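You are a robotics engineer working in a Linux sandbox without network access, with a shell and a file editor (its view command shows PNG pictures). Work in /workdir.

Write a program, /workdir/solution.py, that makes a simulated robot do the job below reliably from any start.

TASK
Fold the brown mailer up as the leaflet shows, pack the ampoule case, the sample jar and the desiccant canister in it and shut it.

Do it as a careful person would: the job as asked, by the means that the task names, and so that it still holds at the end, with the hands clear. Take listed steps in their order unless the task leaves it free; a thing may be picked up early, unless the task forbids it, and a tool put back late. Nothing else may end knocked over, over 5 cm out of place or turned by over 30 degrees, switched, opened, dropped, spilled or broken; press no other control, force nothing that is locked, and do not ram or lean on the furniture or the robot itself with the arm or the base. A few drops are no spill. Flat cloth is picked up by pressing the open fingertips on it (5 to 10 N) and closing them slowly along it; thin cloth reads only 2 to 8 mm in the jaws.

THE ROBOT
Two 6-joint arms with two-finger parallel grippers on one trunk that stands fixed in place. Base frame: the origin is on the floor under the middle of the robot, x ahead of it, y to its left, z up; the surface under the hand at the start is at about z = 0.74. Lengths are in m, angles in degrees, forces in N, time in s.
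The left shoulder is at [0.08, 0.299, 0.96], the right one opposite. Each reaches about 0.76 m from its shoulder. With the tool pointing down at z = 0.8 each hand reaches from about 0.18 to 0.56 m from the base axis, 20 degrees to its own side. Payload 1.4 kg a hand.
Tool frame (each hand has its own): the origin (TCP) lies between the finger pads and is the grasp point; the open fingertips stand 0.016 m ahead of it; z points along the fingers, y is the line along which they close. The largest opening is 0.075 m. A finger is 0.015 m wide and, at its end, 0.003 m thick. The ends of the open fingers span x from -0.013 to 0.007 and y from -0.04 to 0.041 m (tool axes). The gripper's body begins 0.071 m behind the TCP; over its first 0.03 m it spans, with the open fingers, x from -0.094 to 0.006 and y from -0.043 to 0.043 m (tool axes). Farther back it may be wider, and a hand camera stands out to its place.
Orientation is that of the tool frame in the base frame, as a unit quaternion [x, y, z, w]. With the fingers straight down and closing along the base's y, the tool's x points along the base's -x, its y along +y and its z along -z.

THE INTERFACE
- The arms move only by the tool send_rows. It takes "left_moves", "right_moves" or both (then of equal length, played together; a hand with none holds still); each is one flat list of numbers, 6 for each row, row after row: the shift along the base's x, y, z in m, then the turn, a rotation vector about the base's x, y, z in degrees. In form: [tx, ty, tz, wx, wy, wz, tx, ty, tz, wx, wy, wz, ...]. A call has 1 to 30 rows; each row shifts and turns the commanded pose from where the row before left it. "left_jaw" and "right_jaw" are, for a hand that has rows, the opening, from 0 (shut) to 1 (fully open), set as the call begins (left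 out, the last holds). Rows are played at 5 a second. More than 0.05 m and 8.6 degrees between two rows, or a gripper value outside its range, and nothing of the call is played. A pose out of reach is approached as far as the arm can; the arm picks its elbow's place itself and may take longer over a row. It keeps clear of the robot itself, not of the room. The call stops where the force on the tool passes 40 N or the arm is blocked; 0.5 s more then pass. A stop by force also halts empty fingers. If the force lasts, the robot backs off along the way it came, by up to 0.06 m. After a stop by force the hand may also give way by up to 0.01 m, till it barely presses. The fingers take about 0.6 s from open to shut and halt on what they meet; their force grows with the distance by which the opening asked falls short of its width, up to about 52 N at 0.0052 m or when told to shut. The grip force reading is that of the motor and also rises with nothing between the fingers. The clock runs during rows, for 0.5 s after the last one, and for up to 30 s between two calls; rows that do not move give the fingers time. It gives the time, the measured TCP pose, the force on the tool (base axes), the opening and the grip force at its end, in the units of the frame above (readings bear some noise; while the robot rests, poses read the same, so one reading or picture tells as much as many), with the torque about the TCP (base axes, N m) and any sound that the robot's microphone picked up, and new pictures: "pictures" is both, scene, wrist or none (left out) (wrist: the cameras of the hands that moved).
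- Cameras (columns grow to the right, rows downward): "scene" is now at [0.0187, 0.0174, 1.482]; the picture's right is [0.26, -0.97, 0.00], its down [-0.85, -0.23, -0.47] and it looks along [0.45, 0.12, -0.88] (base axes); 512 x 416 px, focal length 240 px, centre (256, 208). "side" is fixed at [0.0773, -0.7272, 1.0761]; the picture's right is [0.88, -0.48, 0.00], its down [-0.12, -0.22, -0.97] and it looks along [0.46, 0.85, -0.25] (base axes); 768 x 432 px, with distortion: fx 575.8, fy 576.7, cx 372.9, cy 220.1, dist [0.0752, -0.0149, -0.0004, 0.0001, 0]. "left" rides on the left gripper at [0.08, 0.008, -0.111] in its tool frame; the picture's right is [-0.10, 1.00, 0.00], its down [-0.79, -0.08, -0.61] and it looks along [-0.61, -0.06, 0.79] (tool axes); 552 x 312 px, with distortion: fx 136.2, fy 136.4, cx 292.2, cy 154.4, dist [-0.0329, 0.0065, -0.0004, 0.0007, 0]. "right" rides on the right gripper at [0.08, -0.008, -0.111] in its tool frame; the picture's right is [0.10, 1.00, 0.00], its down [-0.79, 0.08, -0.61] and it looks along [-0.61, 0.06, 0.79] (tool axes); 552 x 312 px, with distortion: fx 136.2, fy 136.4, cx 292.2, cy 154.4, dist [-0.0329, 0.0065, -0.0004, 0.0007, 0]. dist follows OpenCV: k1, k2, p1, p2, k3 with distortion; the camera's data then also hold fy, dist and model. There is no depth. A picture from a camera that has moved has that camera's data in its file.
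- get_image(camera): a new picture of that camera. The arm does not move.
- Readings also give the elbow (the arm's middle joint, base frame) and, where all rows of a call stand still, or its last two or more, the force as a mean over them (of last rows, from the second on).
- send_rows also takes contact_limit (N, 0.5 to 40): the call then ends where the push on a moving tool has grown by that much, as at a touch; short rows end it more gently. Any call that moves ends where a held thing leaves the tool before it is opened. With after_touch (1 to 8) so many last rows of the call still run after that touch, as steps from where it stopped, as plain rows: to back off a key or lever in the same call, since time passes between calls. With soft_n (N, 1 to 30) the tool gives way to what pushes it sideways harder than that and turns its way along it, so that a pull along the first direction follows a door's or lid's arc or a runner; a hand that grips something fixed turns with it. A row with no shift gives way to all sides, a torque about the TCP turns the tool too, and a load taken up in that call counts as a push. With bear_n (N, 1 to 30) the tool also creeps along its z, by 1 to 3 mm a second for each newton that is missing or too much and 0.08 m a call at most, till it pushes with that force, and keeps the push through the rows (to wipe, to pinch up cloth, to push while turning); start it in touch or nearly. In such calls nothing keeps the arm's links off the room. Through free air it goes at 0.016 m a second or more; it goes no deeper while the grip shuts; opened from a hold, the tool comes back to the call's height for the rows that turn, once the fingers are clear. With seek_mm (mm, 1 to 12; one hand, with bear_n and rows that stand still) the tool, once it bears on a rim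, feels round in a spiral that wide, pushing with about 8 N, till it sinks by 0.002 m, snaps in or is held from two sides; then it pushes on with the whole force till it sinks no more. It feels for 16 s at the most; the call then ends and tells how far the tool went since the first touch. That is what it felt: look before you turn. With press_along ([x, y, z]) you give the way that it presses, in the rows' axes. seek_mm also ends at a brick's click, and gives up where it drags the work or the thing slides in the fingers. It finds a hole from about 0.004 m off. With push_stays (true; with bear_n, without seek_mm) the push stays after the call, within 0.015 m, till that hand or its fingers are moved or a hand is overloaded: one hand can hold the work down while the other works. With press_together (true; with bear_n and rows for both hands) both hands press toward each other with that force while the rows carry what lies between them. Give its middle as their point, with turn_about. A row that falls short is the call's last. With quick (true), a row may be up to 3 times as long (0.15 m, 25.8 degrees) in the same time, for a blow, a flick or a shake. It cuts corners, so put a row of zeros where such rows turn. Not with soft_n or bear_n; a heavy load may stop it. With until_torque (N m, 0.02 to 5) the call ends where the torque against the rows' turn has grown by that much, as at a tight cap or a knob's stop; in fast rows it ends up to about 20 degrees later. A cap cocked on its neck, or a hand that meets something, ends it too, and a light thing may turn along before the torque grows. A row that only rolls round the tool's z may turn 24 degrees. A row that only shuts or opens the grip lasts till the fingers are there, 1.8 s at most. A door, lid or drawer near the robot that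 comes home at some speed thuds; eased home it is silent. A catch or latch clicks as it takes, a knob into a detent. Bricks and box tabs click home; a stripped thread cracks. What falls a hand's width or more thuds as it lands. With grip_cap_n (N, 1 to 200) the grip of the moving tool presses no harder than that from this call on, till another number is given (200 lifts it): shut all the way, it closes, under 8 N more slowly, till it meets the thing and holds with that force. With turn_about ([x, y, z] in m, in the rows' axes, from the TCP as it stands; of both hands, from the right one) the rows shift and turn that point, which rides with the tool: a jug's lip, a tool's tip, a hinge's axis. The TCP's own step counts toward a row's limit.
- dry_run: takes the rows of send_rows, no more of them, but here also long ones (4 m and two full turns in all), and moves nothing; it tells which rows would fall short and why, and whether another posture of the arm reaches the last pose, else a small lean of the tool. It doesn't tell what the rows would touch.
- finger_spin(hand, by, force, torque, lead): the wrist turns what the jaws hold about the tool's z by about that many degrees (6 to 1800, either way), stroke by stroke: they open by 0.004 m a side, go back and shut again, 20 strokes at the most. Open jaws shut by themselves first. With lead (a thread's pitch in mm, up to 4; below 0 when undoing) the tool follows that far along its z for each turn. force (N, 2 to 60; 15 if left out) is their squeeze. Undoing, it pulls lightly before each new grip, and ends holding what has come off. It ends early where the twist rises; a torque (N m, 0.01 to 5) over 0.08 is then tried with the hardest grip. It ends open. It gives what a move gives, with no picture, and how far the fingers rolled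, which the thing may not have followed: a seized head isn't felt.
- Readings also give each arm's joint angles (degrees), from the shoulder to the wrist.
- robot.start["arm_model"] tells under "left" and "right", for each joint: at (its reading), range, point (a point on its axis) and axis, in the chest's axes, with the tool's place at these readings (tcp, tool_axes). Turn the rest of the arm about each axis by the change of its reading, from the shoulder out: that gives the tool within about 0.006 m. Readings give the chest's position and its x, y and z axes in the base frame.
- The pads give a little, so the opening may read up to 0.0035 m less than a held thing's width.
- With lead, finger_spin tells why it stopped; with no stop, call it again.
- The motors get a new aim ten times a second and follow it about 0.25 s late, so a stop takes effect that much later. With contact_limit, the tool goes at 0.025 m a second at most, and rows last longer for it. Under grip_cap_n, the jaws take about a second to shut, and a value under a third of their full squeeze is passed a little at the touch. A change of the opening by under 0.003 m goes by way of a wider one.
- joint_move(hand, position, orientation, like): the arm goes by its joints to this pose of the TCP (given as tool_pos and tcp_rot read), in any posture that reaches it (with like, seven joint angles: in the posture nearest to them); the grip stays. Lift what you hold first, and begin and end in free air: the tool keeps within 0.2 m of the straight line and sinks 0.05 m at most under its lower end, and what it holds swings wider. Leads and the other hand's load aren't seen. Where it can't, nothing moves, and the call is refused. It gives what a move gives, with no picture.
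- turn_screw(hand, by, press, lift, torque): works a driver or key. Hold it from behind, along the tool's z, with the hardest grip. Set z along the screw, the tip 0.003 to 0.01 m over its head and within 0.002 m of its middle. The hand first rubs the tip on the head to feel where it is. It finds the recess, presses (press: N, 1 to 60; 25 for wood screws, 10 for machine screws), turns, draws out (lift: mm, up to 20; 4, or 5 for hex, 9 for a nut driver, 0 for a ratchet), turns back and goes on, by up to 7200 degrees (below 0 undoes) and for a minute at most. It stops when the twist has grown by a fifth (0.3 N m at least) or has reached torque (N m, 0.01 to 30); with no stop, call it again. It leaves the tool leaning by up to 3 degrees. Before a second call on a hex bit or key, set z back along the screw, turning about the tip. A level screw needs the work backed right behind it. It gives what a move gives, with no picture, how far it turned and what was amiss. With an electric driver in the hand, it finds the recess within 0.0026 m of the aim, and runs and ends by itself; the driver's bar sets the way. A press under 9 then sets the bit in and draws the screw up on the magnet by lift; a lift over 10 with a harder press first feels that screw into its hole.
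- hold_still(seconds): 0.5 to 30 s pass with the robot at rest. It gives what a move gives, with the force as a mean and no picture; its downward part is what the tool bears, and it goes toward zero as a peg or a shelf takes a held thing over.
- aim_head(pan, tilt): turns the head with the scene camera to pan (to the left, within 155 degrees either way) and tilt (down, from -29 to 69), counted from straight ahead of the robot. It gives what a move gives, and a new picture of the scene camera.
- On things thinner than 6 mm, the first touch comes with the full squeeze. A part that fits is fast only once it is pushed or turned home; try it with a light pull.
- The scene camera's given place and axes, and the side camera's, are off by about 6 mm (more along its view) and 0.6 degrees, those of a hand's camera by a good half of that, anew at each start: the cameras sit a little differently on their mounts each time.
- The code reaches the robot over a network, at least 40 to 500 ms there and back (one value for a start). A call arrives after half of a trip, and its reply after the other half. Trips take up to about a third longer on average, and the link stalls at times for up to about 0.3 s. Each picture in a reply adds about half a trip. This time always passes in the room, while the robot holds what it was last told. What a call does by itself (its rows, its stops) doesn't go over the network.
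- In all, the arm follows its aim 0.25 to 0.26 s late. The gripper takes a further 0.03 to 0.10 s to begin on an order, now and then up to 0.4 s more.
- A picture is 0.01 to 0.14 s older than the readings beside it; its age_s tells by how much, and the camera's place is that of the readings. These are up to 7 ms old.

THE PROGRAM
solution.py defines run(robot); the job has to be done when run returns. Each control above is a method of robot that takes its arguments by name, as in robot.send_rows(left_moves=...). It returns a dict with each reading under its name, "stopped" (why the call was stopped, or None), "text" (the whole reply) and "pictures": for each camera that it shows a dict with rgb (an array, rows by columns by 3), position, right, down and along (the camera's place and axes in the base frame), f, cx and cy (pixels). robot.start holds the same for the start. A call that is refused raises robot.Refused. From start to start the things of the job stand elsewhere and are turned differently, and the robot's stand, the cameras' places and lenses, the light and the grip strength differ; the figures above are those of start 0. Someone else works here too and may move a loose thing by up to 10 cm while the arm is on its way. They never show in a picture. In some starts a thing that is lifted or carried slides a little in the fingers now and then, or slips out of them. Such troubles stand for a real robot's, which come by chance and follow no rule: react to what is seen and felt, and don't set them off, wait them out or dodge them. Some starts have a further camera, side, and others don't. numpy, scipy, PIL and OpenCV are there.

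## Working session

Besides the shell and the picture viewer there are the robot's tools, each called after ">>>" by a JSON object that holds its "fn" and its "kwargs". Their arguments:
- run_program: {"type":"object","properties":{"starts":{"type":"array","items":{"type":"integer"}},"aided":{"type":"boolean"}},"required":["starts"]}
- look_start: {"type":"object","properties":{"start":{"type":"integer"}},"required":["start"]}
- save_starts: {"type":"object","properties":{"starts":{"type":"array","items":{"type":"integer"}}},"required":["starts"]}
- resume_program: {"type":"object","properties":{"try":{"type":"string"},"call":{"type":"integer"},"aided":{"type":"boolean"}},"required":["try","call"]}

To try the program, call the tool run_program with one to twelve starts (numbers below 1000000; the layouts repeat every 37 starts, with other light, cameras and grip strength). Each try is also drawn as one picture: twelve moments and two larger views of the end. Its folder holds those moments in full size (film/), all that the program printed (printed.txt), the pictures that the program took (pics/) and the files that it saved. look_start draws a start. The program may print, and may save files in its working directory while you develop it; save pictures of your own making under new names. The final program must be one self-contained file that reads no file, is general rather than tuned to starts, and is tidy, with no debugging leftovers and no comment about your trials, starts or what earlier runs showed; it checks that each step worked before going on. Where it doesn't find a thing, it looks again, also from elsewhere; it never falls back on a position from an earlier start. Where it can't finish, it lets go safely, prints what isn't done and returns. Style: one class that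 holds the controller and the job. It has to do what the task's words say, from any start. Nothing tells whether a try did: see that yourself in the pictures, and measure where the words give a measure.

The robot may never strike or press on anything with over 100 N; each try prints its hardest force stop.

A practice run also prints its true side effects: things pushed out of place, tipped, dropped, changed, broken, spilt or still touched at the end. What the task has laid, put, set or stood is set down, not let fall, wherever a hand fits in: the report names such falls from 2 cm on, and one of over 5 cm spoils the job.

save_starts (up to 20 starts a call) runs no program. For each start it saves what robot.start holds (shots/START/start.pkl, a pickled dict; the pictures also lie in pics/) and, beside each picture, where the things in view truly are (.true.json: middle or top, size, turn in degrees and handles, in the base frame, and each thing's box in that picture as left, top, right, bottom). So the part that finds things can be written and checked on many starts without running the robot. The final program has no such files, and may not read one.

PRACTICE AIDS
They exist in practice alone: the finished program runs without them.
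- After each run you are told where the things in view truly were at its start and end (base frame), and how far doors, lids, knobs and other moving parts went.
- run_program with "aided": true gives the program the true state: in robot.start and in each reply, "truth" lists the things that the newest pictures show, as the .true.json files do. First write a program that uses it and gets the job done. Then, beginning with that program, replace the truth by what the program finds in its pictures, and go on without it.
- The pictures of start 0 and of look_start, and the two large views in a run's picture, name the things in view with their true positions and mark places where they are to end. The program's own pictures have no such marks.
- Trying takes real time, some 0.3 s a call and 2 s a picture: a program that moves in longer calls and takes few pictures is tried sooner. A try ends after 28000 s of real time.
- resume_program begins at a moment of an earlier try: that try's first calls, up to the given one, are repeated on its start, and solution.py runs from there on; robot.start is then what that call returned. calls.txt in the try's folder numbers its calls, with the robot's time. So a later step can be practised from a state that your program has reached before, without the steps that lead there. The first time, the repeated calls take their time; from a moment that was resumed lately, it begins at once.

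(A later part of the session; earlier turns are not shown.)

```bash
cd /workdir && cat p0.py p1.py
```

```text
"""Fold a roll-end mailer, pack it and shut it.  Lengths are in mm, angles in degrees, forces in N."""
import itertools
import re

import cv2
import numpy as np
from scipy.ndimage import map_coordinates
from scipy.spatial.distance import cdist
from scipy.spatial.transform import Rotation

inv, norm = np.linalg.inv, np.linalg.norm
TABLE = 740.0
FREE = np.zeros(3)                                            # no force

# ---------------------------------------------------------------- geometry


def rot(vector):
    return cv2.Rodrigues(np.radians(np.asarray(vector, float)))[0]


def rotvec(matrix):
    return Rotation.from_matrix(matrix[:3, :3]).as_rotvec(degrees=True)


def pose(position=(0, 0, 0), matrix=np.eye(3)):
    out = np.eye(4)
    out[:3, :3], out[:3, 3] = matrix, position
    return out


def nudge(six):
    return pose(six[:3], rot(six[3:]))


def about(point, vector):
    matrix = rot(vector)
    return pose(point - matrix @ point, matrix)


def apply(frame, points):
    return np.asarray(points, float) @ frame[:3, :3].T + frame[:3, 3]


def shifted(frame, shift):
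    return pose(frame[:3, 3] + shift, frame[:3, :3])


def on_table(place):
    """The frame at (x, y, yaw)."""
    return pose((place[0], place[1], TABLE), rot((0, 0, place[2])))


def way(frame, force=(0, 0, 0)):
    """A frame as a waypoint."""
    return frame[:3, 3], frame[:3, :3], force


def blend(a, b, t):
    return pose(a[:3, 3] + t * (b[:3, 3] - a[:3, 3]), rot(t * rotvec(b @ inv(a))) @ a[:3, :3])


def wrap(angle):
    return (angle + 180) % 360 - 180


def cosd(angle):
    return np.cos(np.radians(angle))


def sind(angle):
    return np.sin(np.radians(angle))


def atand(y, x):
    return np.degrees(np.arctan2(y, x))


def ramp(value, low, high):
    return np.clip((value - low) / (high - low), 0, 1)


def attitude(heading, pitch=0, lean=0):
    """Hand whose camera looks along heading; pitch swings its tip ahead, lean swings it to the left."""
    return rot((0, 0, heading)) @ rot((lean, 0, 0)) @ rot((0, 180 - pitch, 0))


def project(picture, points):
    """Pixels of points given in the camera's frame."""
    depth = np.maximum(points[..., 2], 1e-3)
    a, b = points[..., 0] / depth, points[..., 1] / depth
    if 'dist' in picture:
        k1, k2, p1, p2, k3 = picture['dist']
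        r = np.minimum(a * a + b * b, 8)
        s = 1 + r * (k1 + r * (k2 + r * k3))
        a, b = a * s + 2 * p1 * a * b + p2 * (r + 2 * a * a), b * s + p1 * (r + 2 * b * b) + 2 * p2 * a * b
    return np.stack([picture['f'] * a + picture['cx'], picture.get('fy', picture['f']) * b + picture['cy']], -1)


def sample(image, pixels, outside=np.nan):
    return map_coordinates(image, [pixels[..., 1], pixels[..., 0]], order=1, cval=outside)


# ---------------------------------------------------------------- the arms

HANDS = ('left', 'right')
SIDE, OTHER = {'left': 1, 'right': -1}, {'left': 'right', 'right': 'left'}
TIP = pose((1, -0.7, 16))                                     # middle of the fingertips in the tool frame
UPPER, FORE, FORE_BEND = 264.0, np.hypot(245, 60), atand(60, 245)
STIFFNESS = np.radians([80, 70, 80, 16, 16, 10]) * 1000       # N mm per degree
FRICTION = np.array([0.3, 0.72, 0.52, 0.48, 0.52, 0.45])      # degrees by which each joint trails
FLEX = 0.09                                                   # give of the links, as a share of the joints'
PAD_GIVE = 0.03                                               # mm by which the jaws read less for each N of grip
MOST_GIVE = 140                                               # a hand that trails by more counts as blocked
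LOWEST, HIGHEST = np.array([-148, -88, 2, -88, 2, -118]), np.array([173, 118, 175, 88, 178, 118])
# A finger's outline as its camera sees it: height along the tool, thickness, slanted edge.
FINGER = np.array([[12, 6, 0, -6, -12, -20, -28, -36, -44],
                   [3.22, 4.19, 5.25, 6.31, 7.55, 10.74, 14.08, 17.43, 20.77],
                   [-7.28, -12.69, -17.86, -21.71, -25.56, -30.65, -35.86, -41.87, -47.39]]).T
# Points on the outline of the shut fingers, from their tips.
SHUT = np.array([(x, s * np.interp(-z, -FINGER[:, 0], FINGER[:, 1]), z - 16) for z in range(16, -45, -2) for s in (1, -1)
                 for x in (5, np.interp(-z, -FINGER[:, 0], FINGER[:, 2]) - 1)])


def forward(hand, angles):
    """Tool pose, and a point on and the direction of each joint's axis."""
    s = SIDE[hand]
    points = np.array([[60, 300 * s, 920], [80, 300 * s, 960], [80, 300 * s, 1224], [325, 300 * s, 1284],
                       [399, 300 * s, 1284], [399, 300 * s, 1284]], float)
    axes = np.array([[0, 0, -s], [0, 1, 0], [0, 1, 0], [0, 1, 0], [0, 0, s], [-s, 0, 0]], float)
    frame = np.eye(4)
    for i, angle in enumerate(angles - np.array([0, 0, 90, 0, 90, 0])):
        step = about(points[i], axes[i] * angle)
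        points[i], axes[i] = apply(frame, points[i]), frame[:3, :3] @ axes[i]
        frame = frame @ step
    return frame @ pose((565.4, 300 * s, 1240), rot((0, 90, 0))), points, axes


def inverse(hand, tool):
    """Joint angles for a tool pose, and how much reach is left."""
    s, x, z = SIDE[hand], tool[:3, 0], tool[:3, 2]
    wrist = tool[:3, 3] - 166.4 * z - 44 * x - (60, 300 * s, 960)
    azimuth = atand(wrist[1], wrist[0])
    out, across = np.array([cosd(azimuth), sind(azimuth), 0]), np.array([-sind(azimuth), cosd(azimuth), 0])
    link = z - across * (z @ across)
    link /= norm(link)
    down = np.cross(across, link)
    r, h = (wrist - 74 * link) @ out - 20, (wrist - 74 * link)[2]
    span = min(np.hypot(r, h), UPPER + FORE - 4)
    rise = atand(h, r) + np.degrees(np.arccos(np.clip((UPPER ** 2 + span ** 2 - FORE ** 2) / (2 * UPPER * span), -1, 1)))
    q2 = 90 - rise
    q3 = 90 + FORE_BEND - q2 - atand(h - UPPER * sind(rise), r - UPPER * cosd(rise))
    q4 = wrap(90 - atand(link[2], link @ out) - q2 - q3)
    q5 = 90 + s * np.degrees(np.arcsin(z @ across))
    q6 = -s * atand(np.cross(down, x) @ z, down @ x)
    return np.array([-s * azimuth, q2, q3, q4, q5, q6]), UPPER + FORE - np.hypot(r, h)


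def arm_spheres(hand, angles, gap=0):
    """Centres and radii of spheres that cover the hand and the arm."""
    def chain(a, b, count):
        return list(np.linspace(a, b, count))

    tool, joints, axes = forward(hand, angles)
    parts = chain((-44, 0, -112, 35), (-44, 0, -200, 35), 4) + chain((0, 0, -125, 10), (60, 8 * SIDE[hand], -122, 10), 4)
    for s in (1, -1):
        parts += chain((0, s * (gap / 2 + 1), 10, 7), (-22, s * (gap / 2 + 8), -52, 24), 5)
        parts += chain((-14, 26 * s, -88, 22), (-76, 26 * s, -88, 22), 3)
    parts = np.array(parts + [(88, 8 * SIDE[hand], -121, 20)])
    parts[:, :3] = apply(tool, parts[:, :3])
    links = ([joints[4] + 52 * SIDE[hand] * axes[4]] + chain(joints[4], joints[3], 3) + chain(joints[3], joints[2], 6)
             + chain(joints[2], joints[1], 6))
    return np.vstack([parts, np.c_[links, [40] * len(links)]])


def stretch(hand, places):
    """How far places lie from the upright axis of an arm's shoulder."""
    return np.hypot(places[..., 0] - 60, places[..., 1] - 300 * SIDE[hand])


def bearing(hand, place):
    return atand(place[1] - 300 * SIDE[hand], place[0] - 60)


def apart(a, b):
    """The room between two sets of spheres."""
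    return (cdist(a[:, :3], b[:, :3]) - a[:, 3:] - b[:, 3]).min()


# The plate on which the arms stand.
PLATE_MIDDLE, PLATE_HALF = np.array([45, 0, 817]), np.array([122, 425, 30])

# ---------------------------------------------------------------- the mailer
# Its frame: origin under the middle of the floor, u along its length, v toward the lid, z up.

CARD = 3.0
MIDDLE = np.array([0, 55, 0])                                 # of the flat blank
SPOTS = [(0, -80), (0, 245)] + [(s * u, v) for s in (1, -1) for u, v in   # where it may be pressed
                                ((185, 0), (122, 0), (70, -80), (55, 20), (112, 80), (50, 140), (100, 175), (50, 238))]
WALLS = ('front', 'back')
LINE = 30                                                     # the u at which the front and back walls are worked
SPRING = 1.15                                                 # N mm that each mm of a crease bears


def make_panels():
    """name: (parent, point on its crease, crease direction, anticlockwise outline) in the flat blank."""
    def both(half):
        return half + [(-u, v) for u, v in half[::-1] if u]

    panels = {'floor': (None, None, None, both([(93.3, -54), (93.3, 54)])),
              'front': ('floor', (0, -54), (-1, 0), both([(0, -101.5), (7, -104.4), (10, -111.3), (90, -111.3), (90, -54)])),
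              'back': ('floor', (0, 54), (1, 0), both([(90, 54), (90, 112.2)])),
              'lid': ('back', (0, 112.2), (1, 0), both([(82, 112.2), (82, 216.8)])),
              'tuck': ('lid', (0, 216.8), (1, 0), both([(77, 216.8), (77, 250), (72, 262.5), (59, 268)]))}
    ear = [(90, 56.5), (135, 57), (138, 60), (138, 94), (118, 108.5), (90, 109.5)]
    wing = [(82, 113), (96, 118), (110, 130), (121, 146), (130, 165), (130, 193), (82, 209)]
    inner = [(158, -51), (213.5, -48.5), (213.5, -38), (216.5, -36), (216.5, -20), (213.5, -18)]
    for hand, s in (('left', -1), ('right', 1)):
        for name, parent, outline in (
                ('front ear', 'front', [(u, -v) for u, v in ear[:1] + ear[:0:-1]]), ('back ear', 'back', ear),
                ('wing', 'lid', wing), ('outer', 'floor', [(93.3, -56), (151.3, -54.5), (151.3, 54.5), (93.3, 56)]),
                ('rim', hand + ' outer', [(151.3, -51.5), (158, -51), (158, 51), (151.3, 51.5)]),
                ('inner', hand + ' rim', inner + [(u, -v) for u, v in inner[::-1]])):
            panels[hand + ' ' + name] = (parent, (s * outline[0][0], 0), (0, -s), [(s * u, v) for u, v in outline[::s]])
    return panels


PANELS = make_panels()
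NAMES = list(PANELS)


def radius_of(name, points):
    """How far points of the flat blank lie from a panel's crease."""
    _, point, (a, b), _ = PANELS[name]
    return (np.asarray(points) - point) @ (-b, a)


LENGTH = {name: np.ptp(np.array(outline)[abs(radius_of(name, outline)) < 0.1] @ axis)
          for name, (parent, _, axis, outline) in PANELS.items() if parent}


def make_blank():
    """A map of which panel lies where, points along the panels' edges, and which creases carry which panel."""
    chart = np.full((800, 900), -1, np.int16)
    edges, carried = [], np.eye(len(NAMES), dtype=bool)
    for k, (parent, _, _, outline) in enumerate(PANELS.values()):
        outline = np.array(outline, float)
        cv2.fillPoly(chart, [np.round((outline + (225, 120)) * 2).astype(np.int32)], k)
        if parent:
            carried[k] |= carried[NAMES.index(parent)]
        for a, b in zip(outline, np.roll(outline, -1, 0)):
            length = norm(b - a)
            along = (b - a) / length
            edges += [[k, *(a + t * along), along[1], -along[0]]
                      for t in np.linspace(2.5, length - 2.5, max(int(length / 5), 1)) if length > 6]
    return chart, np.array(edges), carried


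CHART, EDGES, CARRIED = make_blank()
CORNERS = np.array([(u, v, CARD / 2, 1) for _, _, _, outline in PANELS.values() for u, v in outline])
CORNER_PANEL = np.array([k for k, (_, _, _, outline) in enumerate(PANELS.values()) for _ in outline])


def panel_frames(box, angles):
    """Where each panel's part of the flat blank has gone."""
    frames = [box]
    for (parent, point, axis, _), angle in zip(list(PANELS.values())[1:], angles):
        frames.append(frames[NAMES.index(parent)] @ about(np.r_[point, CARD / 2], np.r_[axis, 0] * angle))
    return np.array(frames)


def panel_at(points):
    """The number of the panel at each of these points of the flat blank, or -1."""
    cell = np.clip(np.round((points[..., :2] + (225, 120)) * 2), 0, (899, 799)).astype(int)
    return CHART[cell[..., 1], cell[..., 0]]


def hinge_at(point, outward, rising=(0, 0, 1)):
    """A frame on a crease: x runs out along the unfolded panel, y the way it is folded."""
    return pose(point, np.array([outward, rising, np.cross(outward, rising)], float).T)


def around(hinge, angle, radius, matrix, back=0, push=0, grip=0):
    """A waypoint behind a panel at that angle, pushing it on, and toward its crease with grip."""
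    frame = hinge @ pose(matrix=rot((0, 0, angle)))
    return apply(frame, (radius, -back, 0)), matrix, frame[:3, :3] @ (-grip, push, 0)


def leaning(lean):
    """A hand beside the mailer that lies across; its fingers lean toward the front wall."""
    return attitude(180, 0, lean)


def on_line(v, z, lean):
    return (LINE, v, z), leaning(lean)


def first_hit(frames, eye, points):
    """For rays from the eye through points: where they first meet card, as a share of the way to the point."""
    best = np.full(len(points), np.inf)
    for k, frame in enumerate(inv(frames)):
        a, ray = apply(frame, eye), (points - eye) @ frame[:3, :3].T
        t = (CARD / 2 - a[2]) / np.where(abs(ray[:, 2]) < 1e-6, 1e-6, ray[:, 2])
        best = np.where((panel_at(a + t[:, None] * ray) == k) & (t > 0), np.minimum(best, t), best)
    return best


# ---------------------------------------------------------------- the things to pack
# Length, width, the height at which it is looked for, and its place in the mailer.

THINGS = {'ampoule case': (70, 30, 16, (40, 0)), 'desiccant canister': (30, 30, 11, (-10, -20)),
          'sample jar': (37, 37, 21, (-37, 16))}
LIKELY, SURE = 0.55, 0.75                                     # scores of a match
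PITCH, PITCHES = 12, (12, 0, 25, 35, 43, 49, -12, -25)        # of the hand that packs, and of one that sets aside


def holding(pitch):
    """The fingertips that hold a thing, in the frame of the spot on which it stands."""
    return pose((pitch / 6 - 4, 0, 4 + 7 * abs(sind(pitch))), attitude(0, pitch))


def standing(tip):
    """The place of the thing that these fingertips hold."""
    return np.r_[apply(tip, (-4, 0, -8))[:2], atand(-tip[1, 0], -tip[0, 0])]


def hovering(tip):
    """From where the hand's camera sees the spot of these fingertips past the fingers."""
    return tip @ pose((-24, 0, -64))


# ---------------------------------------------------------------- what is estimated
# Per arm: joint offsets, base, tool and camera mount; the head camera; one picture's own error; the mailer.

ARM = {'left': slice(0, 24), 'right': slice(24, 48)}
HEAD, SHOT, BOX, CREASES = slice(48, 54), slice(54, 60), slice(60, 63), slice(63, 62 + len(NAMES))
INDEX = {name: CREASES.start + k for k, name in enumerate(NAMES[1:])}
ARM_MEAN = [0, 0.5, 0.8, 0, 0, 0] + [0, 0, 0, 0, -0.9, 0] + [0, 0, -2, 0, 0, 0] + [0] * 6
ARM_SPREAD = [0.4, 0.5, 0.5, 2, 1.6, 1.6] + [10, 3, 3, 0.4, 0.4, 0.4] + [1, 1, 1, 0.3, 0.3, 1] + [2.5, 2.5, 5] + [0.25] * 3
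SHOT_SPREAD = [0.7] * 3 + [0.2] * 3
CAMERAS = ('scene',) + HANDS
# Postures in which the arms get to know themselves: aside, height, heading, pitch, lean and gap.
POSTURES = ((130, 130, 0, 10, 10, 75), (110, 65, 0, 0, 42, 40), (170, 70, 60, 20, 0, 20))
# Places from which the hands look for a thing that the head does not see: x, y and heading.
OUTLOOKS = ((330, 170, 100), (330, 200, 0), (400, 280, 10), (330, 150, -40))
# The part of the bench that is mapped: its middle, half its size, and the size of a cell.
BENCH = ((480, 0), (360, 680), 4)


def cells(middle, half, size):
    """The points of a level grid."""
    axes = [m + size * np.arange(-int(h / size), int(h / size) + 1) for m, h in zip(middle, half)]
    return np.stack(np.meshgrid(*axes, indexing='ij'), -1).astype(float)


def patch(u0, u1, v0, v1):
    """Points all over a level rectangle."""
    return np.array([(u, v, 0) for u in np.linspace(u0, u1, 9) for v in np.linspace(v0, v1, 9)])


def signed_distance(taken):
    """How far each cell of the bench lies outside the taken ones."""
    return BENCH[2] * (cv2.distanceTransform(1 - taken, cv2.DIST_L2, 5) - cv2.distanceTransform(taken, cv2.DIST_L2, 5))


def brownness(tone):
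    """1 for card, -1 for what is not, 0 for what is hidden, too dark to tell or may lie on card."""
    red, yellow, light = np.moveaxis(tone, -1, 0)
    card = np.minimum(ramp(red, 0.12, 0.3), ramp(yellow, -0.04, 0.12))
    return np.nan_to_num((2 * card - 1) * np.maximum(ramp(light, -1.0, -0.6), ramp(card, 0.7, 1) * ramp(light, -1.6, -1.3))
                         * (1 - ramp(yellow, 0.55, 0.7)))


class Packer:
    def __init__(self, robot):
        self.robot, self.now = robot, robot.start
        self.x = np.r_[ARM_MEAN, ARM_MEAN, np.zeros(CREASES.stop - 48)]
        self.cov = np.diag(np.r_[ARM_SPREAD, ARM_SPREAD, [5] * 3, [0.5] * 3, SHOT_SPREAD, 8, 8, 2,
                                 [0.3] * len(INDEX)] ** 2)
        self.mount = {h: inv(self.read(h)) @ self.stated(self.now['pictures'][h]) for h in HANDS}
        self.sent, self.aim, self.angles, self.slack = {}, {}, {}, {}
        self.jaw = {hand: 75 for hand in HANDS}
        self.adrift = set()                                   # hands whose last command the robot changed
        self.clicks, self.locked = 0, set()                   # tabs heard on the side in work; sides locked
        self.creased = set()                                  # panels that were worked on to the end
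        self.things, self.put = {}, {}                        # where the things are, and where they were set down
        self.tried = []                                       # grasps that did not get the thing
        self.room = self.footing = self.spare = None          # charts of the bench
        self.across = self.straight = None                    # the two places at which the mailer is worked on
        for hand in HANDS:
            self.restart(hand)

    # ------------------------------------------------------------ readings and estimates

    def read(self, hand):
        return pose(1000 * np.array(self.now[hand + '_tool_pos']),
                    Rotation.from_quat(self.now[hand + '_tcp_rot']).as_matrix())

    def gap(self, hand):
        return 1000 * self.now[hand + '_finger_gap']

    @staticmethod
    def stated(picture):
        axes = np.array([picture[k] for k in ('right', 'down', 'along')]).T
        return pose(1000 * np.array(picture['position']), Rotation.from_matrix(axes).as_matrix())

    def arm_errors(self, hand, x):
        e, base = x[ARM[hand]], np.array([60, 300 * SIDE[hand], 920])
        return e[:6], pose(e[6:9]) @ about(base, e[9:12]), nudge(e[12:18]), nudge(e[18:])

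    def tool(self, hand, angles, x):
        offsets, base, tool, _ = self.arm_errors(hand, x)
        return base @ forward(hand, angles + offsets)[0] @ tool

    def tip(self, hand):
        """Where the fingertips really are."""
        return self.tool(hand, inverse(hand, self.read(hand))[0] - FLEX * self.strain(hand), self.x) @ TIP

    def strain(self, hand):
        """How far a load holds each joint back from its command."""
        return inverse(hand, self.sent[hand])[0] - self.slack[hand] - inverse(hand, self.read(hand))[0]

    @staticmethod
    def levers(hand, angles):
        tool, points, axes = forward(hand, angles)
        return np.cross(axes, (tool @ TIP)[:3, 3] - points)

    def effort(self, hand):
        """The force with which the fingertips push, in the mailer's frame."""
        levers = self.levers(hand, inverse(hand, self.read(hand))[0]) / (STIFFNESS * FRICTION)[:, None]
        return np.linalg.lstsq(levers, self.strain(hand) / FRICTION, rcond=None)[0] @ self.box()[:3, :3]

    def where(self, hand, frame=np.eye(4)):
        """The fingertips in a frame that is given in the mailer's."""
        return (inv(self.box() @ frame) @ self.tip(hand))[:3, 3]

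    def motor_angles(self, hand, tip):
        offsets, base, tool, _ = self.arm_errors(hand, self.x)
        angles, reach = inverse(hand, inv(base) @ tip @ inv(tool @ TIP))
        return angles - offsets, reach

    def spheres(self, hand, tip, gap=0):
        return arm_spheres(hand, inverse(hand, tip @ inv(TIP))[0], gap)

    def box(self, x=None):
        return on_table((self.x if x is None else x)[BOX])

    def crease(self, name):
        return self.x[INDEX[name]]

    def card(self):
        """Small spheres along the edges of the panels that stand up."""
        frames = panel_frames(self.box(), self.x[CREASES])[EDGES[:, 0].astype(int)]
        points = np.einsum('nij,nj->ni', frames[:, :3, :2], EDGES[:, 1:3]) + frames[:, :3, 3]
        return np.c_[points, np.full(len(points), CARD)][points[:, 2] > TABLE + 10]

    def assume(self, part, mean, spread):
        """Forget what was known of a part of the estimate and start it anew."""
        if isinstance(part, str):
            part = slice(INDEX[part], INDEX[part] + 1)
        self.x[part] = mean
        self.cov[part, :] = self.cov[:, part] = 0
        self.cov[part, part] = np.diag(np.broadcast_to(np.square(spread), self.x[part].shape))

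    def assume_at(self, box):
        self.assume(BOX, (box[0, 3], box[1, 3], atand(box[1, 0], box[0, 0])), (5, 5, 3))

    # ------------------------------------------------------------ pictures

    def shoot(self, camera):
        """A picture, its colours relative to the bench's, and the readings that go with it."""
        if camera not in self.now['pictures']:
            self.now['pictures'].update(self.robot.get_image(camera=camera)['pictures'])
        picture = self.now['pictures'][camera]
        rgb = cv2.GaussianBlur(picture['rgb'].astype(np.float32), (5, 5), 0.6)
        red, green, blue = np.moveaxis(np.log(rgb + 4), -1, 0)
        tone = np.dstack([red - green, green - blue, green])
        lit = tone[(tone[..., 2] > 4.1) & (tone[..., 1] > -0.1)]
        tone -= np.median(lit[lit[:, 0] < np.percentile(lit[:, 0], 5) + 0.07], 0)
        return dict(picture, name=camera, tone=tone, brown=rgb[..., 0] - rgb[..., 1], light=rgb.mean(2),
                    angles=inverse(camera, self.read(camera))[0] if camera in HANDS else None,
                    robot=np.vstack([self.spheres(h, self.tip(h), self.gap(h)) for h in HANDS]))

    def camera(self, picture, x=None):
        x, name = self.x if x is None else x, picture['name']
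        if name not in HANDS:
            return self.stated(picture) @ nudge(x[HEAD]) @ nudge(x[SHOT])
        return (self.tool(name, picture['angles'], x) @ TIP @ nudge(x[SHOT]) @ inv(TIP)
                @ self.mount[name] @ nudge(x[ARM[name]][18:]))

    def from_above(self, picture, grid, height=0):
        """The picture's colours on a level grid; nan where the robot is in the way."""
        camera = self.camera(picture)
        eye, points = camera[:3, 3], np.dstack([grid, np.full(grid.shape[:2], TABLE + height)])
        local = apply(inv(camera), points)
        pixels = np.where(local[..., 2:] > 0.3 * norm(local, axis=2)[..., None], project(picture, local), -9)
        tone = cv2.remap(picture['tone'], pixels.astype(np.float32), None, cv2.INTER_LINEAR, borderValue=[np.nan] * 3)
        rays = points[::3, ::3] - eye
        centres, radii = picture['robot'][:, :3] - eye, picture['robot'][:, 3] + 12 * (picture['name'] == 'scene')
        around_eye = norm(centres, axis=1) < 45
        limits = np.sqrt((centres[~around_eye] ** 2).sum(1) - radii[~around_eye] ** 2)
        hidden = ((rays / norm(rays, axis=2)[..., None]) @ centres[~around_eye].T > limits).any(2)
        for level in (PLATE_MIDDLE[2] + PLATE_HALF[2], PLATE_MIDDLE[2] - PLATE_HALF[2]):
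            crossing = eye + rays * ((level - eye[2]) / rays[..., 2:])
            hidden |= (abs(crossing - PLATE_MIDDLE) < PLATE_HALF + 5).all(2)
        tone[cv2.resize(hidden.astype(np.float32), grid.shape[1::-1]) > 0.3] = np.nan
        return tone

    # ------------------------------------------------------------ finding the mailer by its area

    def view(self, picture, grid):
        """What is needed to compare the mailer's model with a picture."""
        tone = self.from_above(picture, grid)
        brown = brownness(tone)
        weight = ramp(brown, 0.3, 0.9)
        shade = np.nan_to_num(tone[..., 2])
        return dict(eye=self.camera(picture)[:3, 3], grid=grid, brown=brown, weight=weight,
                    shade=weight * (shade - np.average(shade, weights=weight + 1e-9)))

    @staticmethod
    def paint(view, frames):
        """Which panel each cell of a view should show, counted from 1."""
        eye, grid = view['eye'], view['grid']
        labels = np.zeros(grid.shape[:2], np.uint8)
        corners = np.einsum('nij,nj->ni', frames[CORNER_PANEL, :3], CORNERS)
        flat = eye[:2] + (corners - eye)[:, :2] * ((eye[2] - TABLE) / np.maximum(eye[2] - corners[:, 2:], 15))
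        flat = np.round((flat - grid[0, 0])[:, ::-1] * 16 / (grid[1, 0, 0] - grid[0, 0, 0])).astype(np.int32)
        middles = np.array([np.bincount(CORNER_PANEL, c) for c in corners.T]).T / np.bincount(CORNER_PANEL)[:, None]
        for k in np.argsort(middles[:, 2] - 0.2 * norm((middles - eye)[:, :2], axis=1)):
            cv2.fillPoly(labels, [flat[CORNER_PANEL == k]], int(k) + 1, shift=4)
        return labels

    def match(self, views, x):
        """How well the model covers just the card, with each panel evenly shaded."""
        frames, score = panel_frames(self.box(x), x[CREASES]), 0
        for view in views:
            labels = self.paint(view, frames)
            inside = labels > 0
            count, shade = (np.bincount(labels[inside], view[key][inside], 1) for key in ('weight', 'shade'))
            score += view['brown'][inside].sum() + 6 * (shade ** 2 / (count + 20)).sum()
        return score

    def agreement(self, view):
        """The share of the model's area that the picture confirms."""
        brown = view['brown'][self.paint(view, panel_frames(self.box(), self.x[CREASES])) > 0]
        return brown.clip(0).sum() / (abs(brown).sum() + 50)

    def scan(self, views, ranges):
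        """Improve the estimate one number at a time, each within its range; gives the score and the estimate."""
        x = self.x.copy()
        for i, (low, high) in ranges.items():
            x[i] = x[i] if low - 3 < x[i] < high + 3 else (low + high) / 2
        for share in (1, 1, 0.25):
            for i, (low, high) in ranges.items():
                span = share * (high - low)
                values = np.linspace(max(low, x[i] - span), min(high, x[i] + span), int(np.clip(span / 7, 6, 16)))
                values = np.r_[x[i], values]
                scores = [self.match(views, np.r_[x[:i], value, x[i + 1:]]) for value in values]
                x[i] = values[np.argmax(scores)]
        return max(scores), x

    def search(self, picture):
        """Look for the mailer, in the shape that it is believed to have, all over the bench."""
        view = self.view(picture, cells((420, 60), (560, 640), 5))
        x, best, turn = self.x.copy(), (-np.inf, None), 60 if self.locked else 180
        for yaw in self.x[BOX][2] + np.arange(-turn, turn, 5):
            x[BOX] = 420, 60, yaw
            shape = self.paint(view, panel_frames(self.box(x), x[CREASES]))[56:-56, 72:-72] > 0
            scores = cv2.matchTemplate(view['brown'].astype(np.float32), shape.astype(np.float32), cv2.TM_CCORR)
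            i, j = np.unravel_index(scores.argmax(), scores.shape)
            best = max(best, (scores[i, j], (420 + 5 * (i - 56), 60 + 5 * (j - 72), wrap(yaw))))
        self.x[BOX] = best[1]

    def inspect(self, *guesses, cameras=CAMERAS, spread=4):
        """Find the mailer anew, in the best of some guesses at its shape; each gives the ranges of some creases."""
        pictures = [self.shoot(camera) for camera in cameras]
        for last in (False, True):
            grid = cells(apply(self.box(), MIDDLE)[:2], (300, 300), 2.5)
            views = [self.view(picture, grid) for picture in pictures]
            near = {i: (self.x[i] - d, self.x[i] + d) for i, d in zip(np.r_[BOX], (14, 14, 7))}
            found = [self.scan(views, {**near, **{INDEX[name]: guess[name] for name in guess}}) for guess in guesses or [{}]]
            self.x = max(found, key=lambda option: option[0])[1]
            at_limit = any(min(self.x[i] - low, high - self.x[i]) < 0.5 for i, (low, high) in near.items())
            if self.agreement(views[0]) > 0.85 and (last or not at_limit):
                self.assume(BOX, self.x[BOX], (spread, spread, 1.5))
                for name in set().union(*guesses):
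                    self.assume(name, self.crease(name), 3)
                if sum(map(self.fit_card, pictures)):
                    return
            if not last:
                self.search(pictures[0])
        raise RuntimeError('the mailer is not seen as expected')
```

```bash
cd /workdir && cat p2.py p3.py p4.py
```

```text
    # ------------------------------------------------------------ fitting edges

    def twists(self, frame_of, x, parts):
        """How a frame moves with each number of the estimate."""
        out, back = np.zeros((6, len(x))), inv(frame_of(x))
        for i in np.r_[parts]:
            step = frame_of(x + 0.01 * np.eye(len(x))[i]) @ back
            out[:, i] = 100 * np.r_[step[:3, 3], step[2, 1], step[0, 2], step[1, 0]]
        return out

    @staticmethod
    def edge_motion(picture, camera, points, along, outward):
        """Pixels of edge points, the edge's normals there, and how a twist moves them along these."""
        back = inv(camera)
        pixels, *moved = [project(picture, apply(back, points + 0.1 * d)) for d in (0, along, outward, *np.eye(3))]
        tangent, out, *shifts = 10 * (np.array(moved) - pixels)
        normal = tangent[:, ::-1] * (1, -1) / (norm(tangent, axis=1)[:, None] + 1e-9)
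        normal *= np.sign((normal * out).sum(1))[:, None]
        gain = (np.array(shifts) * normal).sum(2).T
        return pixels, normal, gain, np.c_[gain, np.cross(points, gain)]

    def card_edges(self, picture, x):
        """The mailer's outline as the picture should show it."""
        camera, frames = self.camera(picture, x), panel_frames(self.box(x), x[CREASES])
        eye, panel = camera[:3, 3], EDGES[:, 0].astype(int)
        u, v, up, origin = frames[panel][:, :3].transpose(2, 0, 1)
        middle = origin + EDGES[:, 1:2] * u + EDGES[:, 2:3] * v + CARD / 2 * up
        outward = EDGES[:, 3:4] * u + EDGES[:, 4:5] * v
        hidden_cut = ((eye - middle) * outward).sum(1) < 0
        points = middle + up * (CARD / 2 * hidden_cut * np.sign(((eye - middle) * up).sum(1)))[:, None]
        pixels, normal, gain, motion = self.edge_motion(picture, camera, points, np.cross(up, outward), outward)
        pixel = gain / ((gain * gain).sum(1)[:, None] + 1e-9)
        seen = (apply(inv(camera), points)[:, 2] > 30) & np.isfinite(sample(picture['light'], pixels))
        keep = np.flatnonzero(seen)
        behind, beside, within = (first_hit(frames, eye, middle[keep] + k * pixel[keep]) for k in (1.5, 4, -2))
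        keep = keep[np.isinf(behind) & np.isinf(beside) & np.isfinite(within)]
        parts = (ARM[picture['name']] if picture['name'] in HANDS else HEAD, SHOT)
        twists = self.twists(self.box, x, BOX) - self.twists(lambda y: self.camera(picture, y), x, parts)
        jacobian = motion[keep] @ twists
        for k, (_, point, axis, _) in enumerate(list(PANELS.values())[1:], 1):
            spin = np.radians(frames[k][:3, :2] @ axis)
            twist = np.r_[np.cross(apply(frames[k], (*point, CARD / 2)), spin), spin]
            jacobian[:, CREASES.start + k - 1] = motion[keep] @ twist * CARRIED[panel[keep], k]
        return pixels[keep], normal[keep], jacobian

    def finger_edges(self, picture, x):
        """The open fingers' outline as their own camera should show it."""
        hand, half = picture['name'], self.gap(picture['name']) / 2
        z, thick, slant = FINGER.T
        lines = []
        for s in (1, -1):
            for line, out in ((np.c_[6 + 0 * z, s * (half + thick), z], s), (np.c_[slant, s * half + 0 * z, z], -s)):
                lines += [(p, line[-1] - line[0], (0, out, 0)) for p in line]
            lines += [((5, s * (half + 0.8), 16), (0, 1, 0), (0, 0, 1))] * 4
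        points, along, outward = np.array(lines, float).transpose(1, 0, 2)

        def mount(y):
            return self.mount[hand] @ nudge(y[ARM[hand]][18:])

        pixels, normal, _, motion = self.edge_motion(picture, mount(x), points + (0, -0.7, 0), along, outward)
        return pixels, normal, -motion @ self.twists(mount, x, np.r_[ARM[hand]][18:])

    @staticmethod
    def edge_offsets(image, light, pixels, normal, reach):
        """How far out along each normal the image falls most steeply; nan where no edge shows."""
        steps = np.arange(-reach.max() - 1.5, reach.max() + 1.51, 0.25)
        line = pixels[:, None] + steps[None, :, None] * normal[:, None]
        profile, steps = sample(image, line), steps[6:-6]
        fall = np.nan_to_num(profile[:, :-12] - profile[:, 12:])
        if light is not None:
            shade = sample(light, line, 0)
            fall[np.minimum(shade[:, :-12], shade[:, 12:]) < 0.4 * np.nanmedian(shade[:, 0])] = 0
        best = (fall * np.exp(-0.5 * (steps / reach[:, None]) ** 2) * (abs(steps) <= reach[:, None])).argmax(1)
        peak = fall[np.arange(len(best)), best]
        weight = np.clip(fall - 0.6 * peak[:, None], 0, None) * (abs(np.arange(len(steps)) - best[:, None]) < 8)
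        return np.where(peak > 12, (weight * steps).sum(1) / (weight.sum(1) + 1e-9), np.nan)

    def fit(self, picture, edges, image, light=None, noise=1.0):
        """Refine the estimate until the edges lie where the picture has them; gives whether enough of them do."""
        self.assume(SHOT, 0, np.array(SHOT_SPREAD) * (1 if picture['name'] in HANDS else 0.25))
        prior, x = inv(self.cov), self.x.copy()
        for share in (1, 0.7, 0.45, 0.3, 0.15, 0.05):
            pixels, normal, jacobian = edges(picture, x)
            if len(pixels) < 10:
                return False
            spread = np.sqrt(((jacobian @ self.cov) * jacobian).sum(1))
            reach = np.clip(2 + 2.5 * share * np.minimum(spread, 10), 2.5, None)
            offsets = self.edge_offsets(image, light, pixels, normal, reach)
            found = np.isfinite(offsets)
            a, b, scale = jacobian[found], offsets[found], reach[found] / 4
            step = np.zeros(len(x))
            for width in (3, 2, 1, 1, 1):
                weight = 1 / (1 + ((b - a @ step) / (width * scale)) ** 2) / noise ** 2
                information = prior + a.T @ (a * weight[:, None])
                step = np.linalg.solve(information, a.T @ (weight * b) - prior @ (x - self.x))
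            x += step
        if (abs(b - a @ step) < 1).sum() < max(15, 0.5 * found.sum()):
            return False
        self.x, self.cov = x, inv(information)
        self.cov = (self.cov + self.cov.T) / 2
        return True

    def fit_card(self, picture):
        return self.fit(picture, self.card_edges, picture['brown'], picture['light'])

    def fit_fingers(self, picture):
        return self.fit(picture, self.finger_edges, -picture['light'], noise=0.5)

    # ------------------------------------------------------------ finding the things and the free bench

    def spot(self, picture, name, grid):
        """The best match for a thing on a grid: its score and its (x, y, yaw)."""
        length, width, height, _ = THINGS[name]
        tone, size = self.from_above(picture, grid, height), grid[1, 0, 0] - grid[0, 0, 0]
        seen = np.isfinite(tone[..., 0]).astype(np.float32)
        red, yellow, light = np.moveaxis(np.nan_to_num(tone), -1, 0)
        blue, orange = ramp(-yellow, 0.25, 0.45), ramp(yellow, 0.42, 0.65) * ramp(red, 0.35, 0.5)
        glare = ramp(red, 0.2, 0.3) * ramp(light, -0.15, 0) * cv2.dilate(orange, np.ones((int(50 / size),) * 2))
        colour = {'ampoule case': np.maximum(blue, ramp(red - 1.5 * yellow, 0.08, 0.2) * ramp(light, -1.0, -0.7)),
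                  'desiccant canister': 1.2 * np.maximum(orange, glare),
                  'sample jar': ramp(-light, 0.45, 0.8) * (1 - ramp(red, 0.2, 0.27) * ramp(yellow, 0.03, 0.1))}[name]
        ground = np.maximum((abs(red) < 0.1) & (abs(yellow) < 0.13), (red > 0.17) & (yellow > 0.08)) * (1 - colour).clip(0)
        offsets, best = cells((0, 0), (54, 54), size), (-np.inf, None, None)

        def mean(values, kernel):
            kernel = (kernel / kernel.sum()).astype(np.float32)
            return cv2.filter2D(values, -1, kernel, borderType=cv2.BORDER_CONSTANT)

        for yaw in range(0, 180, 12) if length > width else [0]:
            along, across = np.moveaxis(abs(offsets @ rot((0, 0, yaw))[:2, :2]), -1, 0)
            out = np.maximum(along - length / 2, across - width / 2) if length > width else np.hypot(along, across) - width / 2
            inside, ring = out < 0, (out > 5) & (out < 14)
            score = (mean(colour, inside) / (0.2 + 0.8 * mean(seen, inside))
                     - (mean(seen * (1 - ground) + 0.5 * colour, ring) + 0.02) / (mean(seen, ring) + 0.02))
            if length > width:
                score -= 0.5 * (1 - ramp(mean(blue, out < 3), 0.01, 0.05))
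            peak = np.unravel_index(score.argmax(), score.shape)
            best = max(best, (score[peak], peak, yaw))
        score, peak, yaw = best
        along, across = np.moveaxis((grid - grid[peak]) @ rot((0, 0, yaw))[:2, :2], -1, 0)
        window = (abs(along) < length / 2 + 5) & (abs(across) < width / 2 + 6)
        if seen[window].mean() < 0.97 or score < 0.3:
            return score - 0.1, np.r_[grid[peak], yaw]
        weights = colour[window] + 1e-9
        (xx, xy), (_, yy) = np.cov(grid[window].T, aweights=weights)
        return score, np.r_[np.average(grid[window], 0, weights), atand(2 * xy, xx - yy) / 2]

    def find(self, name, pictures, near=None, to_beat=LIKELY):
        """Look for a thing all over the bench or near a place, and note where it is if the score beats the given one."""
        grid = cells((460, 60), (340, 540), 3) if near is None else cells(near[:2], (150, 150), 1.5)
        score, place = max((self.spot(picture, name, grid) for picture in pictures), key=lambda found: found[0])
        if score > to_beat:
            self.things[name] = place
        return max(score, to_beat)

    def map_bench(self, pictures):
        """Chart how far each spot is from anything in the way, and how far inside the bench's near edge."""
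        grid = cells(*BENCH)
        tones = np.array([self.from_above(picture, grid) for picture in pictures])
        seen, green = np.isfinite(tones[..., 0]), (abs(tones[..., 0]) < 0.09) & (abs(tones[..., 1]) < 0.11) & (tones[..., 2] > -0.7)
        green = np.where(seen[0], green[0], green.any(0))
        green = cv2.morphologyEx(green.astype(np.uint8), cv2.MORPH_OPEN, np.ones((4, 4), np.uint8))
        _, labels, sizes, _ = cv2.connectedComponentsWithStats(green)
        green = np.isin(labels, 1 + np.flatnonzero(sizes[1:, 4] > 0.15 * sizes[1:, 4].max()))
        hull = cv2.approxPolyDP(cv2.convexHull(grid[green].astype(np.float32)), 12, True)[:, 0].astype(float)
        footing, beyond = np.full(green.shape, np.inf), np.zeros(green.shape, bool)
        for a, b in zip(hull, np.roll(hull, -1, 0)):
            inward = (b - a)[::-1] * (-1, 1) / norm(b - a)
            if a @ inward > 0:
                footing = np.minimum(footing, (grid - a) @ inward)
            else:
                beyond |= (grid - a) @ inward < 0
        taken = seen.any(0) & ~green & (footing > 32)
        view = self.view(pictures[0], grid)
        blank = self.paint(view, panel_frames(self.box(), self.x[CREASES])) > 0
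        taken &= cv2.dilate(blank.astype(np.uint8), np.ones((9, 9), np.uint8)) == 0
        for name, place in self.things.items():
            taken &= norm(grid - place[:2], axis=2) > THINGS[name][0] / 2 + 26
        taken = cv2.morphologyEx((taken | beyond).astype(np.uint8), cv2.MORPH_OPEN, np.ones((3, 3), np.uint8))
        self.room, self.footing = signed_distance(taken), np.minimum(footing, 1000)

    @staticmethod
    def charted(chart, points):
        """A chart's values at these points."""
        middle, half, size = BENCH
        cell = (np.asarray(points)[..., :2] - middle + half) / size
        return map_coordinates(chart, np.moveaxis(cell, -1, 0), order=1, mode='nearest')

    # ------------------------------------------------------------ moving

    def restart(self, hand):
        """Take the hand's present place as the one it was sent to."""
        self.sent[hand] = self.read(hand)
        self.angles[hand], self.slack[hand] = inverse(hand, self.sent[hand])[0], np.zeros(6)
        self.aim[hand] = (self.tip(hand), FREE)

    def at(self, point, matrix, force=FREE):
        """A waypoint given in the mailer's frame: fingertips there, pushing with that force."""
        box = self.box()
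        return box @ pose(point, matrix), box[:3, :3] @ force

    def command(self, hand, tip, force):
        """The pose to send so that the soft, sticky joints bring the fingertips there and push with that force."""
        angles = self.motor_angles(hand, tip)[0]
        levers = self.levers(hand, angles)
        give = (1 + FLEX) * levers @ force / STIFFNESS
        angles = angles + give / max(norm(np.radians(give) @ levers) / MOST_GIVE, 1)
        self.slack[hand] = np.clip(self.slack[hand] + 3 * (angles - self.angles[hand]), -FRICTION, FRICTION)
        self.angles[hand] = angles
        return forward(hand, np.clip(angles + self.slack[hand], LOWEST + 1, HIGHEST - 1))[0]

    def route(self, hand, waypoints, step):
        """The waypoints with enough others between them for one row each."""
        path, (a, pull) = [], self.aim[hand]
        for b, push in waypoints:
            count = int(max(norm(b[:3, 3] - a[:3, 3]) / step, norm(rotvec(b @ inv(a))) / 6.5, norm(push - pull) / 5) + 0.99)
            path += [(blend(a, b, t), pull + t * (push - pull)) for t in np.linspace(0, 1, max(count, 1) + 1)[1:]]
            a, pull = b, push
        return path

    def plan_rows(self, routes, rest, braced):
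        """The rows for these routes, each with the number of its waypoint; a braced hand pushes against the other."""
        rows = []
        for i in range(max(map(len, routes.values())) + rest):
            goals = {}
            for hand, route in routes.items():
                self.aim[hand] = route[min(i, len(route) - 1)]
                goals[hand] = self.command(hand, *self.aim[hand])
                if braced:
                    tip, press = self.aim[OTHER[hand]]
                    goals[OTHER[hand]] = self.command(OTHER[hand], tip, press - self.aim[hand][1] * (0.5, 0.5, 0))
            steps = {h: np.r_[(goal - self.sent[h])[:3, 3] / 1000, rotvec(goal @ inv(self.sent[h]))]
                     for h, goal in goals.items()}
            parts = 1 + int(max(max(norm(s[:3]) / 0.049, norm(s[3:]) / 8.5) for s in steps.values()))
            rows += parts * [(i, {h: s / parts for h, s in steps.items()})]
            self.sent.update(goals)
        return rows

    def send(self, rows, jaws, **options):
        """Play some rows; gives why they were stopped, or None."""
        self.jaw.update(jaws)
        options.update({h + '_moves': [float(v) for row in rows for v in row[h]] for h in rows[0]})
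        options.update({h + '_jaw': float(np.clip(gap / 75, 0, 1)) for h, gap in jaws.items()})
        self.now = self.robot.send_rows(**options)
        self.clicks += (self.now.get('heard') or '').count('click')
        if self.now['stopped']:
            self.adrift.update(HANDS)
            for hand in HANDS:
                self.restart(hand)
        for hand, shift, turn in re.findall(r'(left|right) hand out of reach.*?short by ([\d.]+) m and ([\d.]+)', self.now['text']):
            self.adrift.add(hand)
            if float(shift) > 0.012 or float(turn) > 5:
                self.restart(hand)
                raise RuntimeError(f'the {hand} hand fell short of its aim')
        return self.now['stopped']

    def holding_down(self, busy):
        """The waypoint at which a hand that is not busy goes on pushing."""
        return {hand: [aim] for hand, aim in self.aim.items() if hand not in busy and aim[1].any()}

    def move(self, paths, step=35, jaws=(), rest=0, braced=False, pictures='none', again=2, **options):
        """Take one or both hands through their waypoints; a stop that leaves the work undisturbed is got over."""
        routes = {hand: self.route(hand, waypoints, step) for hand, waypoints in paths.items()}
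        rows = self.plan_rows(routes, rest, braced)
        holding = self.holding_down(paths)
        for first in range(0, len(rows), 30):
            reason = self.send([row for _, row in rows[first:first + 30]], dict(jaws),
                               pictures=pictures if first + 30 >= len(rows) else 'none', **options)
            if not reason:
                continue
            row = re.search(r'row (\d+)', reason)
            done = rows[min(first + int(row[1]) - 1, len(rows) - 1)][0] if row else 0
            remainder = {h: route[min(done, len(route) - 1):] for h, route in routes.items()}
            behind = max(norm((aims[0][0] - self.tip(h))[:3, 3]) for h, aims in {**remainder, **holding}.items())
            blocked = 'blocked' in reason and not any(f'({h} hand' in reason for h in holding)
            if blocked or behind > 15 + step or not (again and row):
                raise RuntimeError(reason)
            if holding:
                self.move(holding, again=0)
            return self.move(remainder, step, jaws, rest, braced, pictures, again - 1, **options)

    def go(self, hand, waypoints, step=35, jaw=None, **options):
        """Take one hand through waypoints that are given in the mailer's frame."""
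        self.move({hand: [self.at(*w) for w in waypoints]}, step, {} if jaw is None else {hand: jaw}, **options)

    def both(self, waypoints, step=20, jaw=None, **options):
        """Take both hands through waypoints; these come from a function of the hand."""
        self.move({h: [self.at(*w) for w in waypoints(h)] for h in HANDS}, step,
                  {} if jaw is None else dict.fromkeys(HANDS, jaw), **options)

    def follow(self, hand, waypoints, offset=FREE, gain=0.6, **options):
        """Push from waypoint to waypoint, each shifted by a share of what the fingertips lacked; gives the last shift."""
        for point, matrix, force in waypoints:
            self.go(hand, [(point + offset, matrix, force)], 8, braced=True, **options)
            lack = point - self.where(hand)
            if norm(lack) > 22:
                raise RuntimeError(f'the {hand} hand has strayed from its way')
            offset = np.clip(offset + gain * lack, -15, 15)
        return offset

    def grip(self, hands, gap, rows=3, again=True, **options):
        """Work the jaws with the arms at rest; a jolt to the hand that holds down is got over."""
        holding = self.holding_down(hands)
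        reason = self.send([dict.fromkeys(hands, np.zeros(6))] * rows, dict.fromkeys(hands, gap), **options)
        if reason and again and any(f'({h} hand' in reason for h in holding):
            self.move(holding, again=0)
            self.grip(hands, gap, rows, False, **options)
        elif reason:
            raise RuntimeError(reason)

    def wait(self, seconds):
        self.now = self.robot.hold_still(seconds=seconds)

    def reaches(self, hand, tip, spare=12):
        """Whether the arm can take that pose and keep clear of its own plate."""
        angles, reach = self.motor_angles(hand, tip)
        if reach < spare or (angles < LOWEST + 5).any() or (angles > HIGHEST - 5).any():
            return False
        spheres = arm_spheres(hand, angles, 40)[:-6]
        return (norm((abs(spheres[:, :3] - PLATE_MIDDLE) - PLATE_HALF).clip(0), axis=1) - spheres[:, 3]).min() > 12

    def crossing(self, hand, start, end):
        """Poses from one to another, the wrist turning as its joints can."""
        a, b = self.motor_angles(hand, start)[0], self.motor_angles(hand, end)[0]
        count = int(max(abs(b - a).max() / 25, norm((end - start)[:3, 3]) / 40)) + 2
        return [start] + [pose(blend(start, end, t)[:3, 3], self.tool(hand, a + t * (b - a), self.x)[:3, :3])
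                          for t in np.linspace(0, 1, count)[1:-1]] + [end]

    def flight(self, hand, tip, lowest):
        """Waypoints up, over and down, as high as it takes to keep clear of the card."""
        here, card = self.aim[hand][0], self.card()
        for height in TABLE + np.arange(lowest, 240, 25):
            path = self.crossing(hand, *(shifted(f, (0, 0, max(height - f[2, 3], 0))) for f in (here, tip)))
            room = [apart(self.spheres(hand, frame, self.jaw[hand]), card) if len(card) else np.inf for frame in path]
            if min(room) >= min(15, room[0] - 3, room[-1] - 3):
                break
        rises, sinks = int(height > here[2, 3] + 1), int(height > tip[2, 3] + 1)
        return [(frame, FREE) for frame in path[:1] * 2 * rises + path[1:-1] + path[-1:] * 2 * sinks + [tip]]

    def fly(self, tips, height, jaw=None, **options):
        """Take hands to poses in the base frame, crossing at that height at least."""
        self.move({h: self.flight(h, tip, height) for h, tip in tips.items()}, 42,
                  {} if jaw is None else dict.fromkeys(tips, jaw), **options)

    def hop(self, hand, point, matrix, height, jaw=None, **options):
        self.fly({hand: self.at(point, matrix)[0]}, height, jaw, **options)

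    def press(self, hand, spot, matrix, force):
        """Come down on a spot with shut fingers, and keep pushing."""
        point = np.add(spot, (0, 0, 3 * abs(matrix[2, 1]) + 7 * abs(matrix[2, 0])))
        self.go(hand, [(point + (0, 0, z), matrix) for z in (25, 7, 0)] + [(point, matrix, (0, 0, -force))], 25, jaw=0)
        if norm(self.where(hand) - point) > 25:
            raise RuntimeError(f'the {hand} hand slipped off what it should press')

    def release(self, hands, distance=30):
        """Stop pushing, and draw back: upright hands straight up, leaning ones along their fingers."""
        paths = {}
        for hand in hands:
            tip = self.aim[hand][0]
            back = np.array([0, 0, 1]) if tip[2, 2] < -0.8 else -tip[:3, 2]
            paths[hand] = [(tip, FREE), (shifted(tip, distance * back), FREE)]
        self.move(paths)

    def let_go(self):
        """After a setback: take the load off, open what grips and draw back; the hand that holds down goes last."""
        for hand in sorted(HANDS, key=lambda h: -self.aim[h][1][2]):
            self.move({hand: [(self.tip(hand), FREE)]})
            self.grip([hand], self.gap(hand) + 16 * (self.gap(hand) > self.jaw[hand] + 1), grip_cap_n=200)
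            if self.tip(hand)[2, 3] < TABLE + 190:
                self.release([hand], 45)

    def settle(self, hands):
        """In free air, make sure of the commands of hands that were stopped or fell short."""
        for hand in self.adrift.intersection(hands):
            self.restart(hand)
            self.now = self.robot.joint_move(hand=hand, position=self.now[hand + '_tool_pos'],
                                             orientation=self.now[hand + '_tcp_rot'], like=self.now[hand + '_joint angles'])
            self.adrift.remove(hand)

    def park(self, hands, **options):
        """Take hands out of the way, and out of the head camera's view."""
        self.fly({h: pose((330, 292 * SIDE[h], TABLE + 320), attitude(0, 28)) for h in hands}, 190, **options)
        self.settle(hands)

    def stand_by(self, hands=HANDS, height=130):
        """Take hands beside the mailer, where their cameras see it."""
        box = self.box()
        x, y = np.clip(box[:2, 3], (350, -40), (450, 130))
        self.fly({h: pose((x, y + SIDE[h] * (170 + 120 * max(SIDE[h] * box[1, 1], 0)), TABLE + height),
                          attitude(-60 * SIDE[h], 10)) for h in hands}, 110, pictures='both')
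        self.settle(hands)

    @staticmethod
    def attempt(what, *steps):
        """Whether these steps go through without a setback."""
        try:
            for step in steps:
                step()
        except RuntimeError as setback:
            print(f'Setback with {what}: {setback}')
            return False
        return True

    def until(self, what, done, step, check, tries=3):
        """Repeat a step until a check shows that it has worked."""
        for _ in range(tries):
            if done():
                return
            remedies = self.let_go, lambda: self.park(['left']), lambda: self.park(['right'])
            if not any(self.attempt(what, first, check) for first in (step, *remedies)):
                raise RuntimeError(f'lost track of {what}')
        if not done():
            raise RuntimeError(f'could not manage {what}')

    # ------------------------------------------------------------ feeling and bending panels

    def frame(self, name, changes=()):
        """A panel's frame in the mailer's, with some creases at other angles than now."""
        changes = dict(changes)
        return panel_frames(np.eye(4), [changes.get(n, self.crease(n)) for n in INDEX])[NAMES.index(name)]

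    @staticmethod
    def standoff(name, spot, matrix):
        """How far behind a spot of a panel the tips of shut fingers are when the fingers touch it."""
        outline = SHUT @ matrix.T
        over = panel_at(outline + (*spot[:2], 0)) == NAMES.index(name)
        over[:4] = True
        return outline[over, 2].max()

    def behind(self, name, angle, spot, matrix, push=0, crease=None):
        """A waypoint with the shut fingers at a spot of a panel's outside, when its crease, or another, is at that angle."""
        frame = self.frame(name, {crease or name: angle})
        return apply(frame, (*spot, -self.standoff(name, spot, frame[:3, :3].T @ matrix))), matrix, push * frame[:3, 2]

    def felt(self, hand, name, angle):
        """The angle, near the given one, at which a panel lies against the fingers."""
        for _ in range(4):
            tip = inv(self.box() @ self.frame(name, {name: angle})) @ self.tip(hand)
            angle += atand(tip[2, 3] + self.standoff(name, tip[:2, 3], tip[:3, :3]), radius_of(name, tip[:2, 3]))
        return angle

    def bend(self, hand, name, angle, goal, spot, matrix, stride=25):
        """Push a panel round its crease in strides, each with the force that the last one showed to be needed."""
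        needed, extra = SPRING * LENGTH[name] / radius_of(name, spot), 0
        for _ in range(int((goal - angle) / stride) + 5):
            aim = min(angle + stride, goal + 2)
            self.go(hand, [self.behind(name, a, spot, matrix, needed + extra) for a in np.linspace(angle, aim, 4)[1:]],
                    15, braced=True)
            angle = self.felt(hand, name, aim)
            extra = np.clip(self.effort(hand) @ self.frame(name, {name: angle})[:3, 2] - needed, -1.5, 12)
            if angle > goal - 3:
                break
        return angle
```

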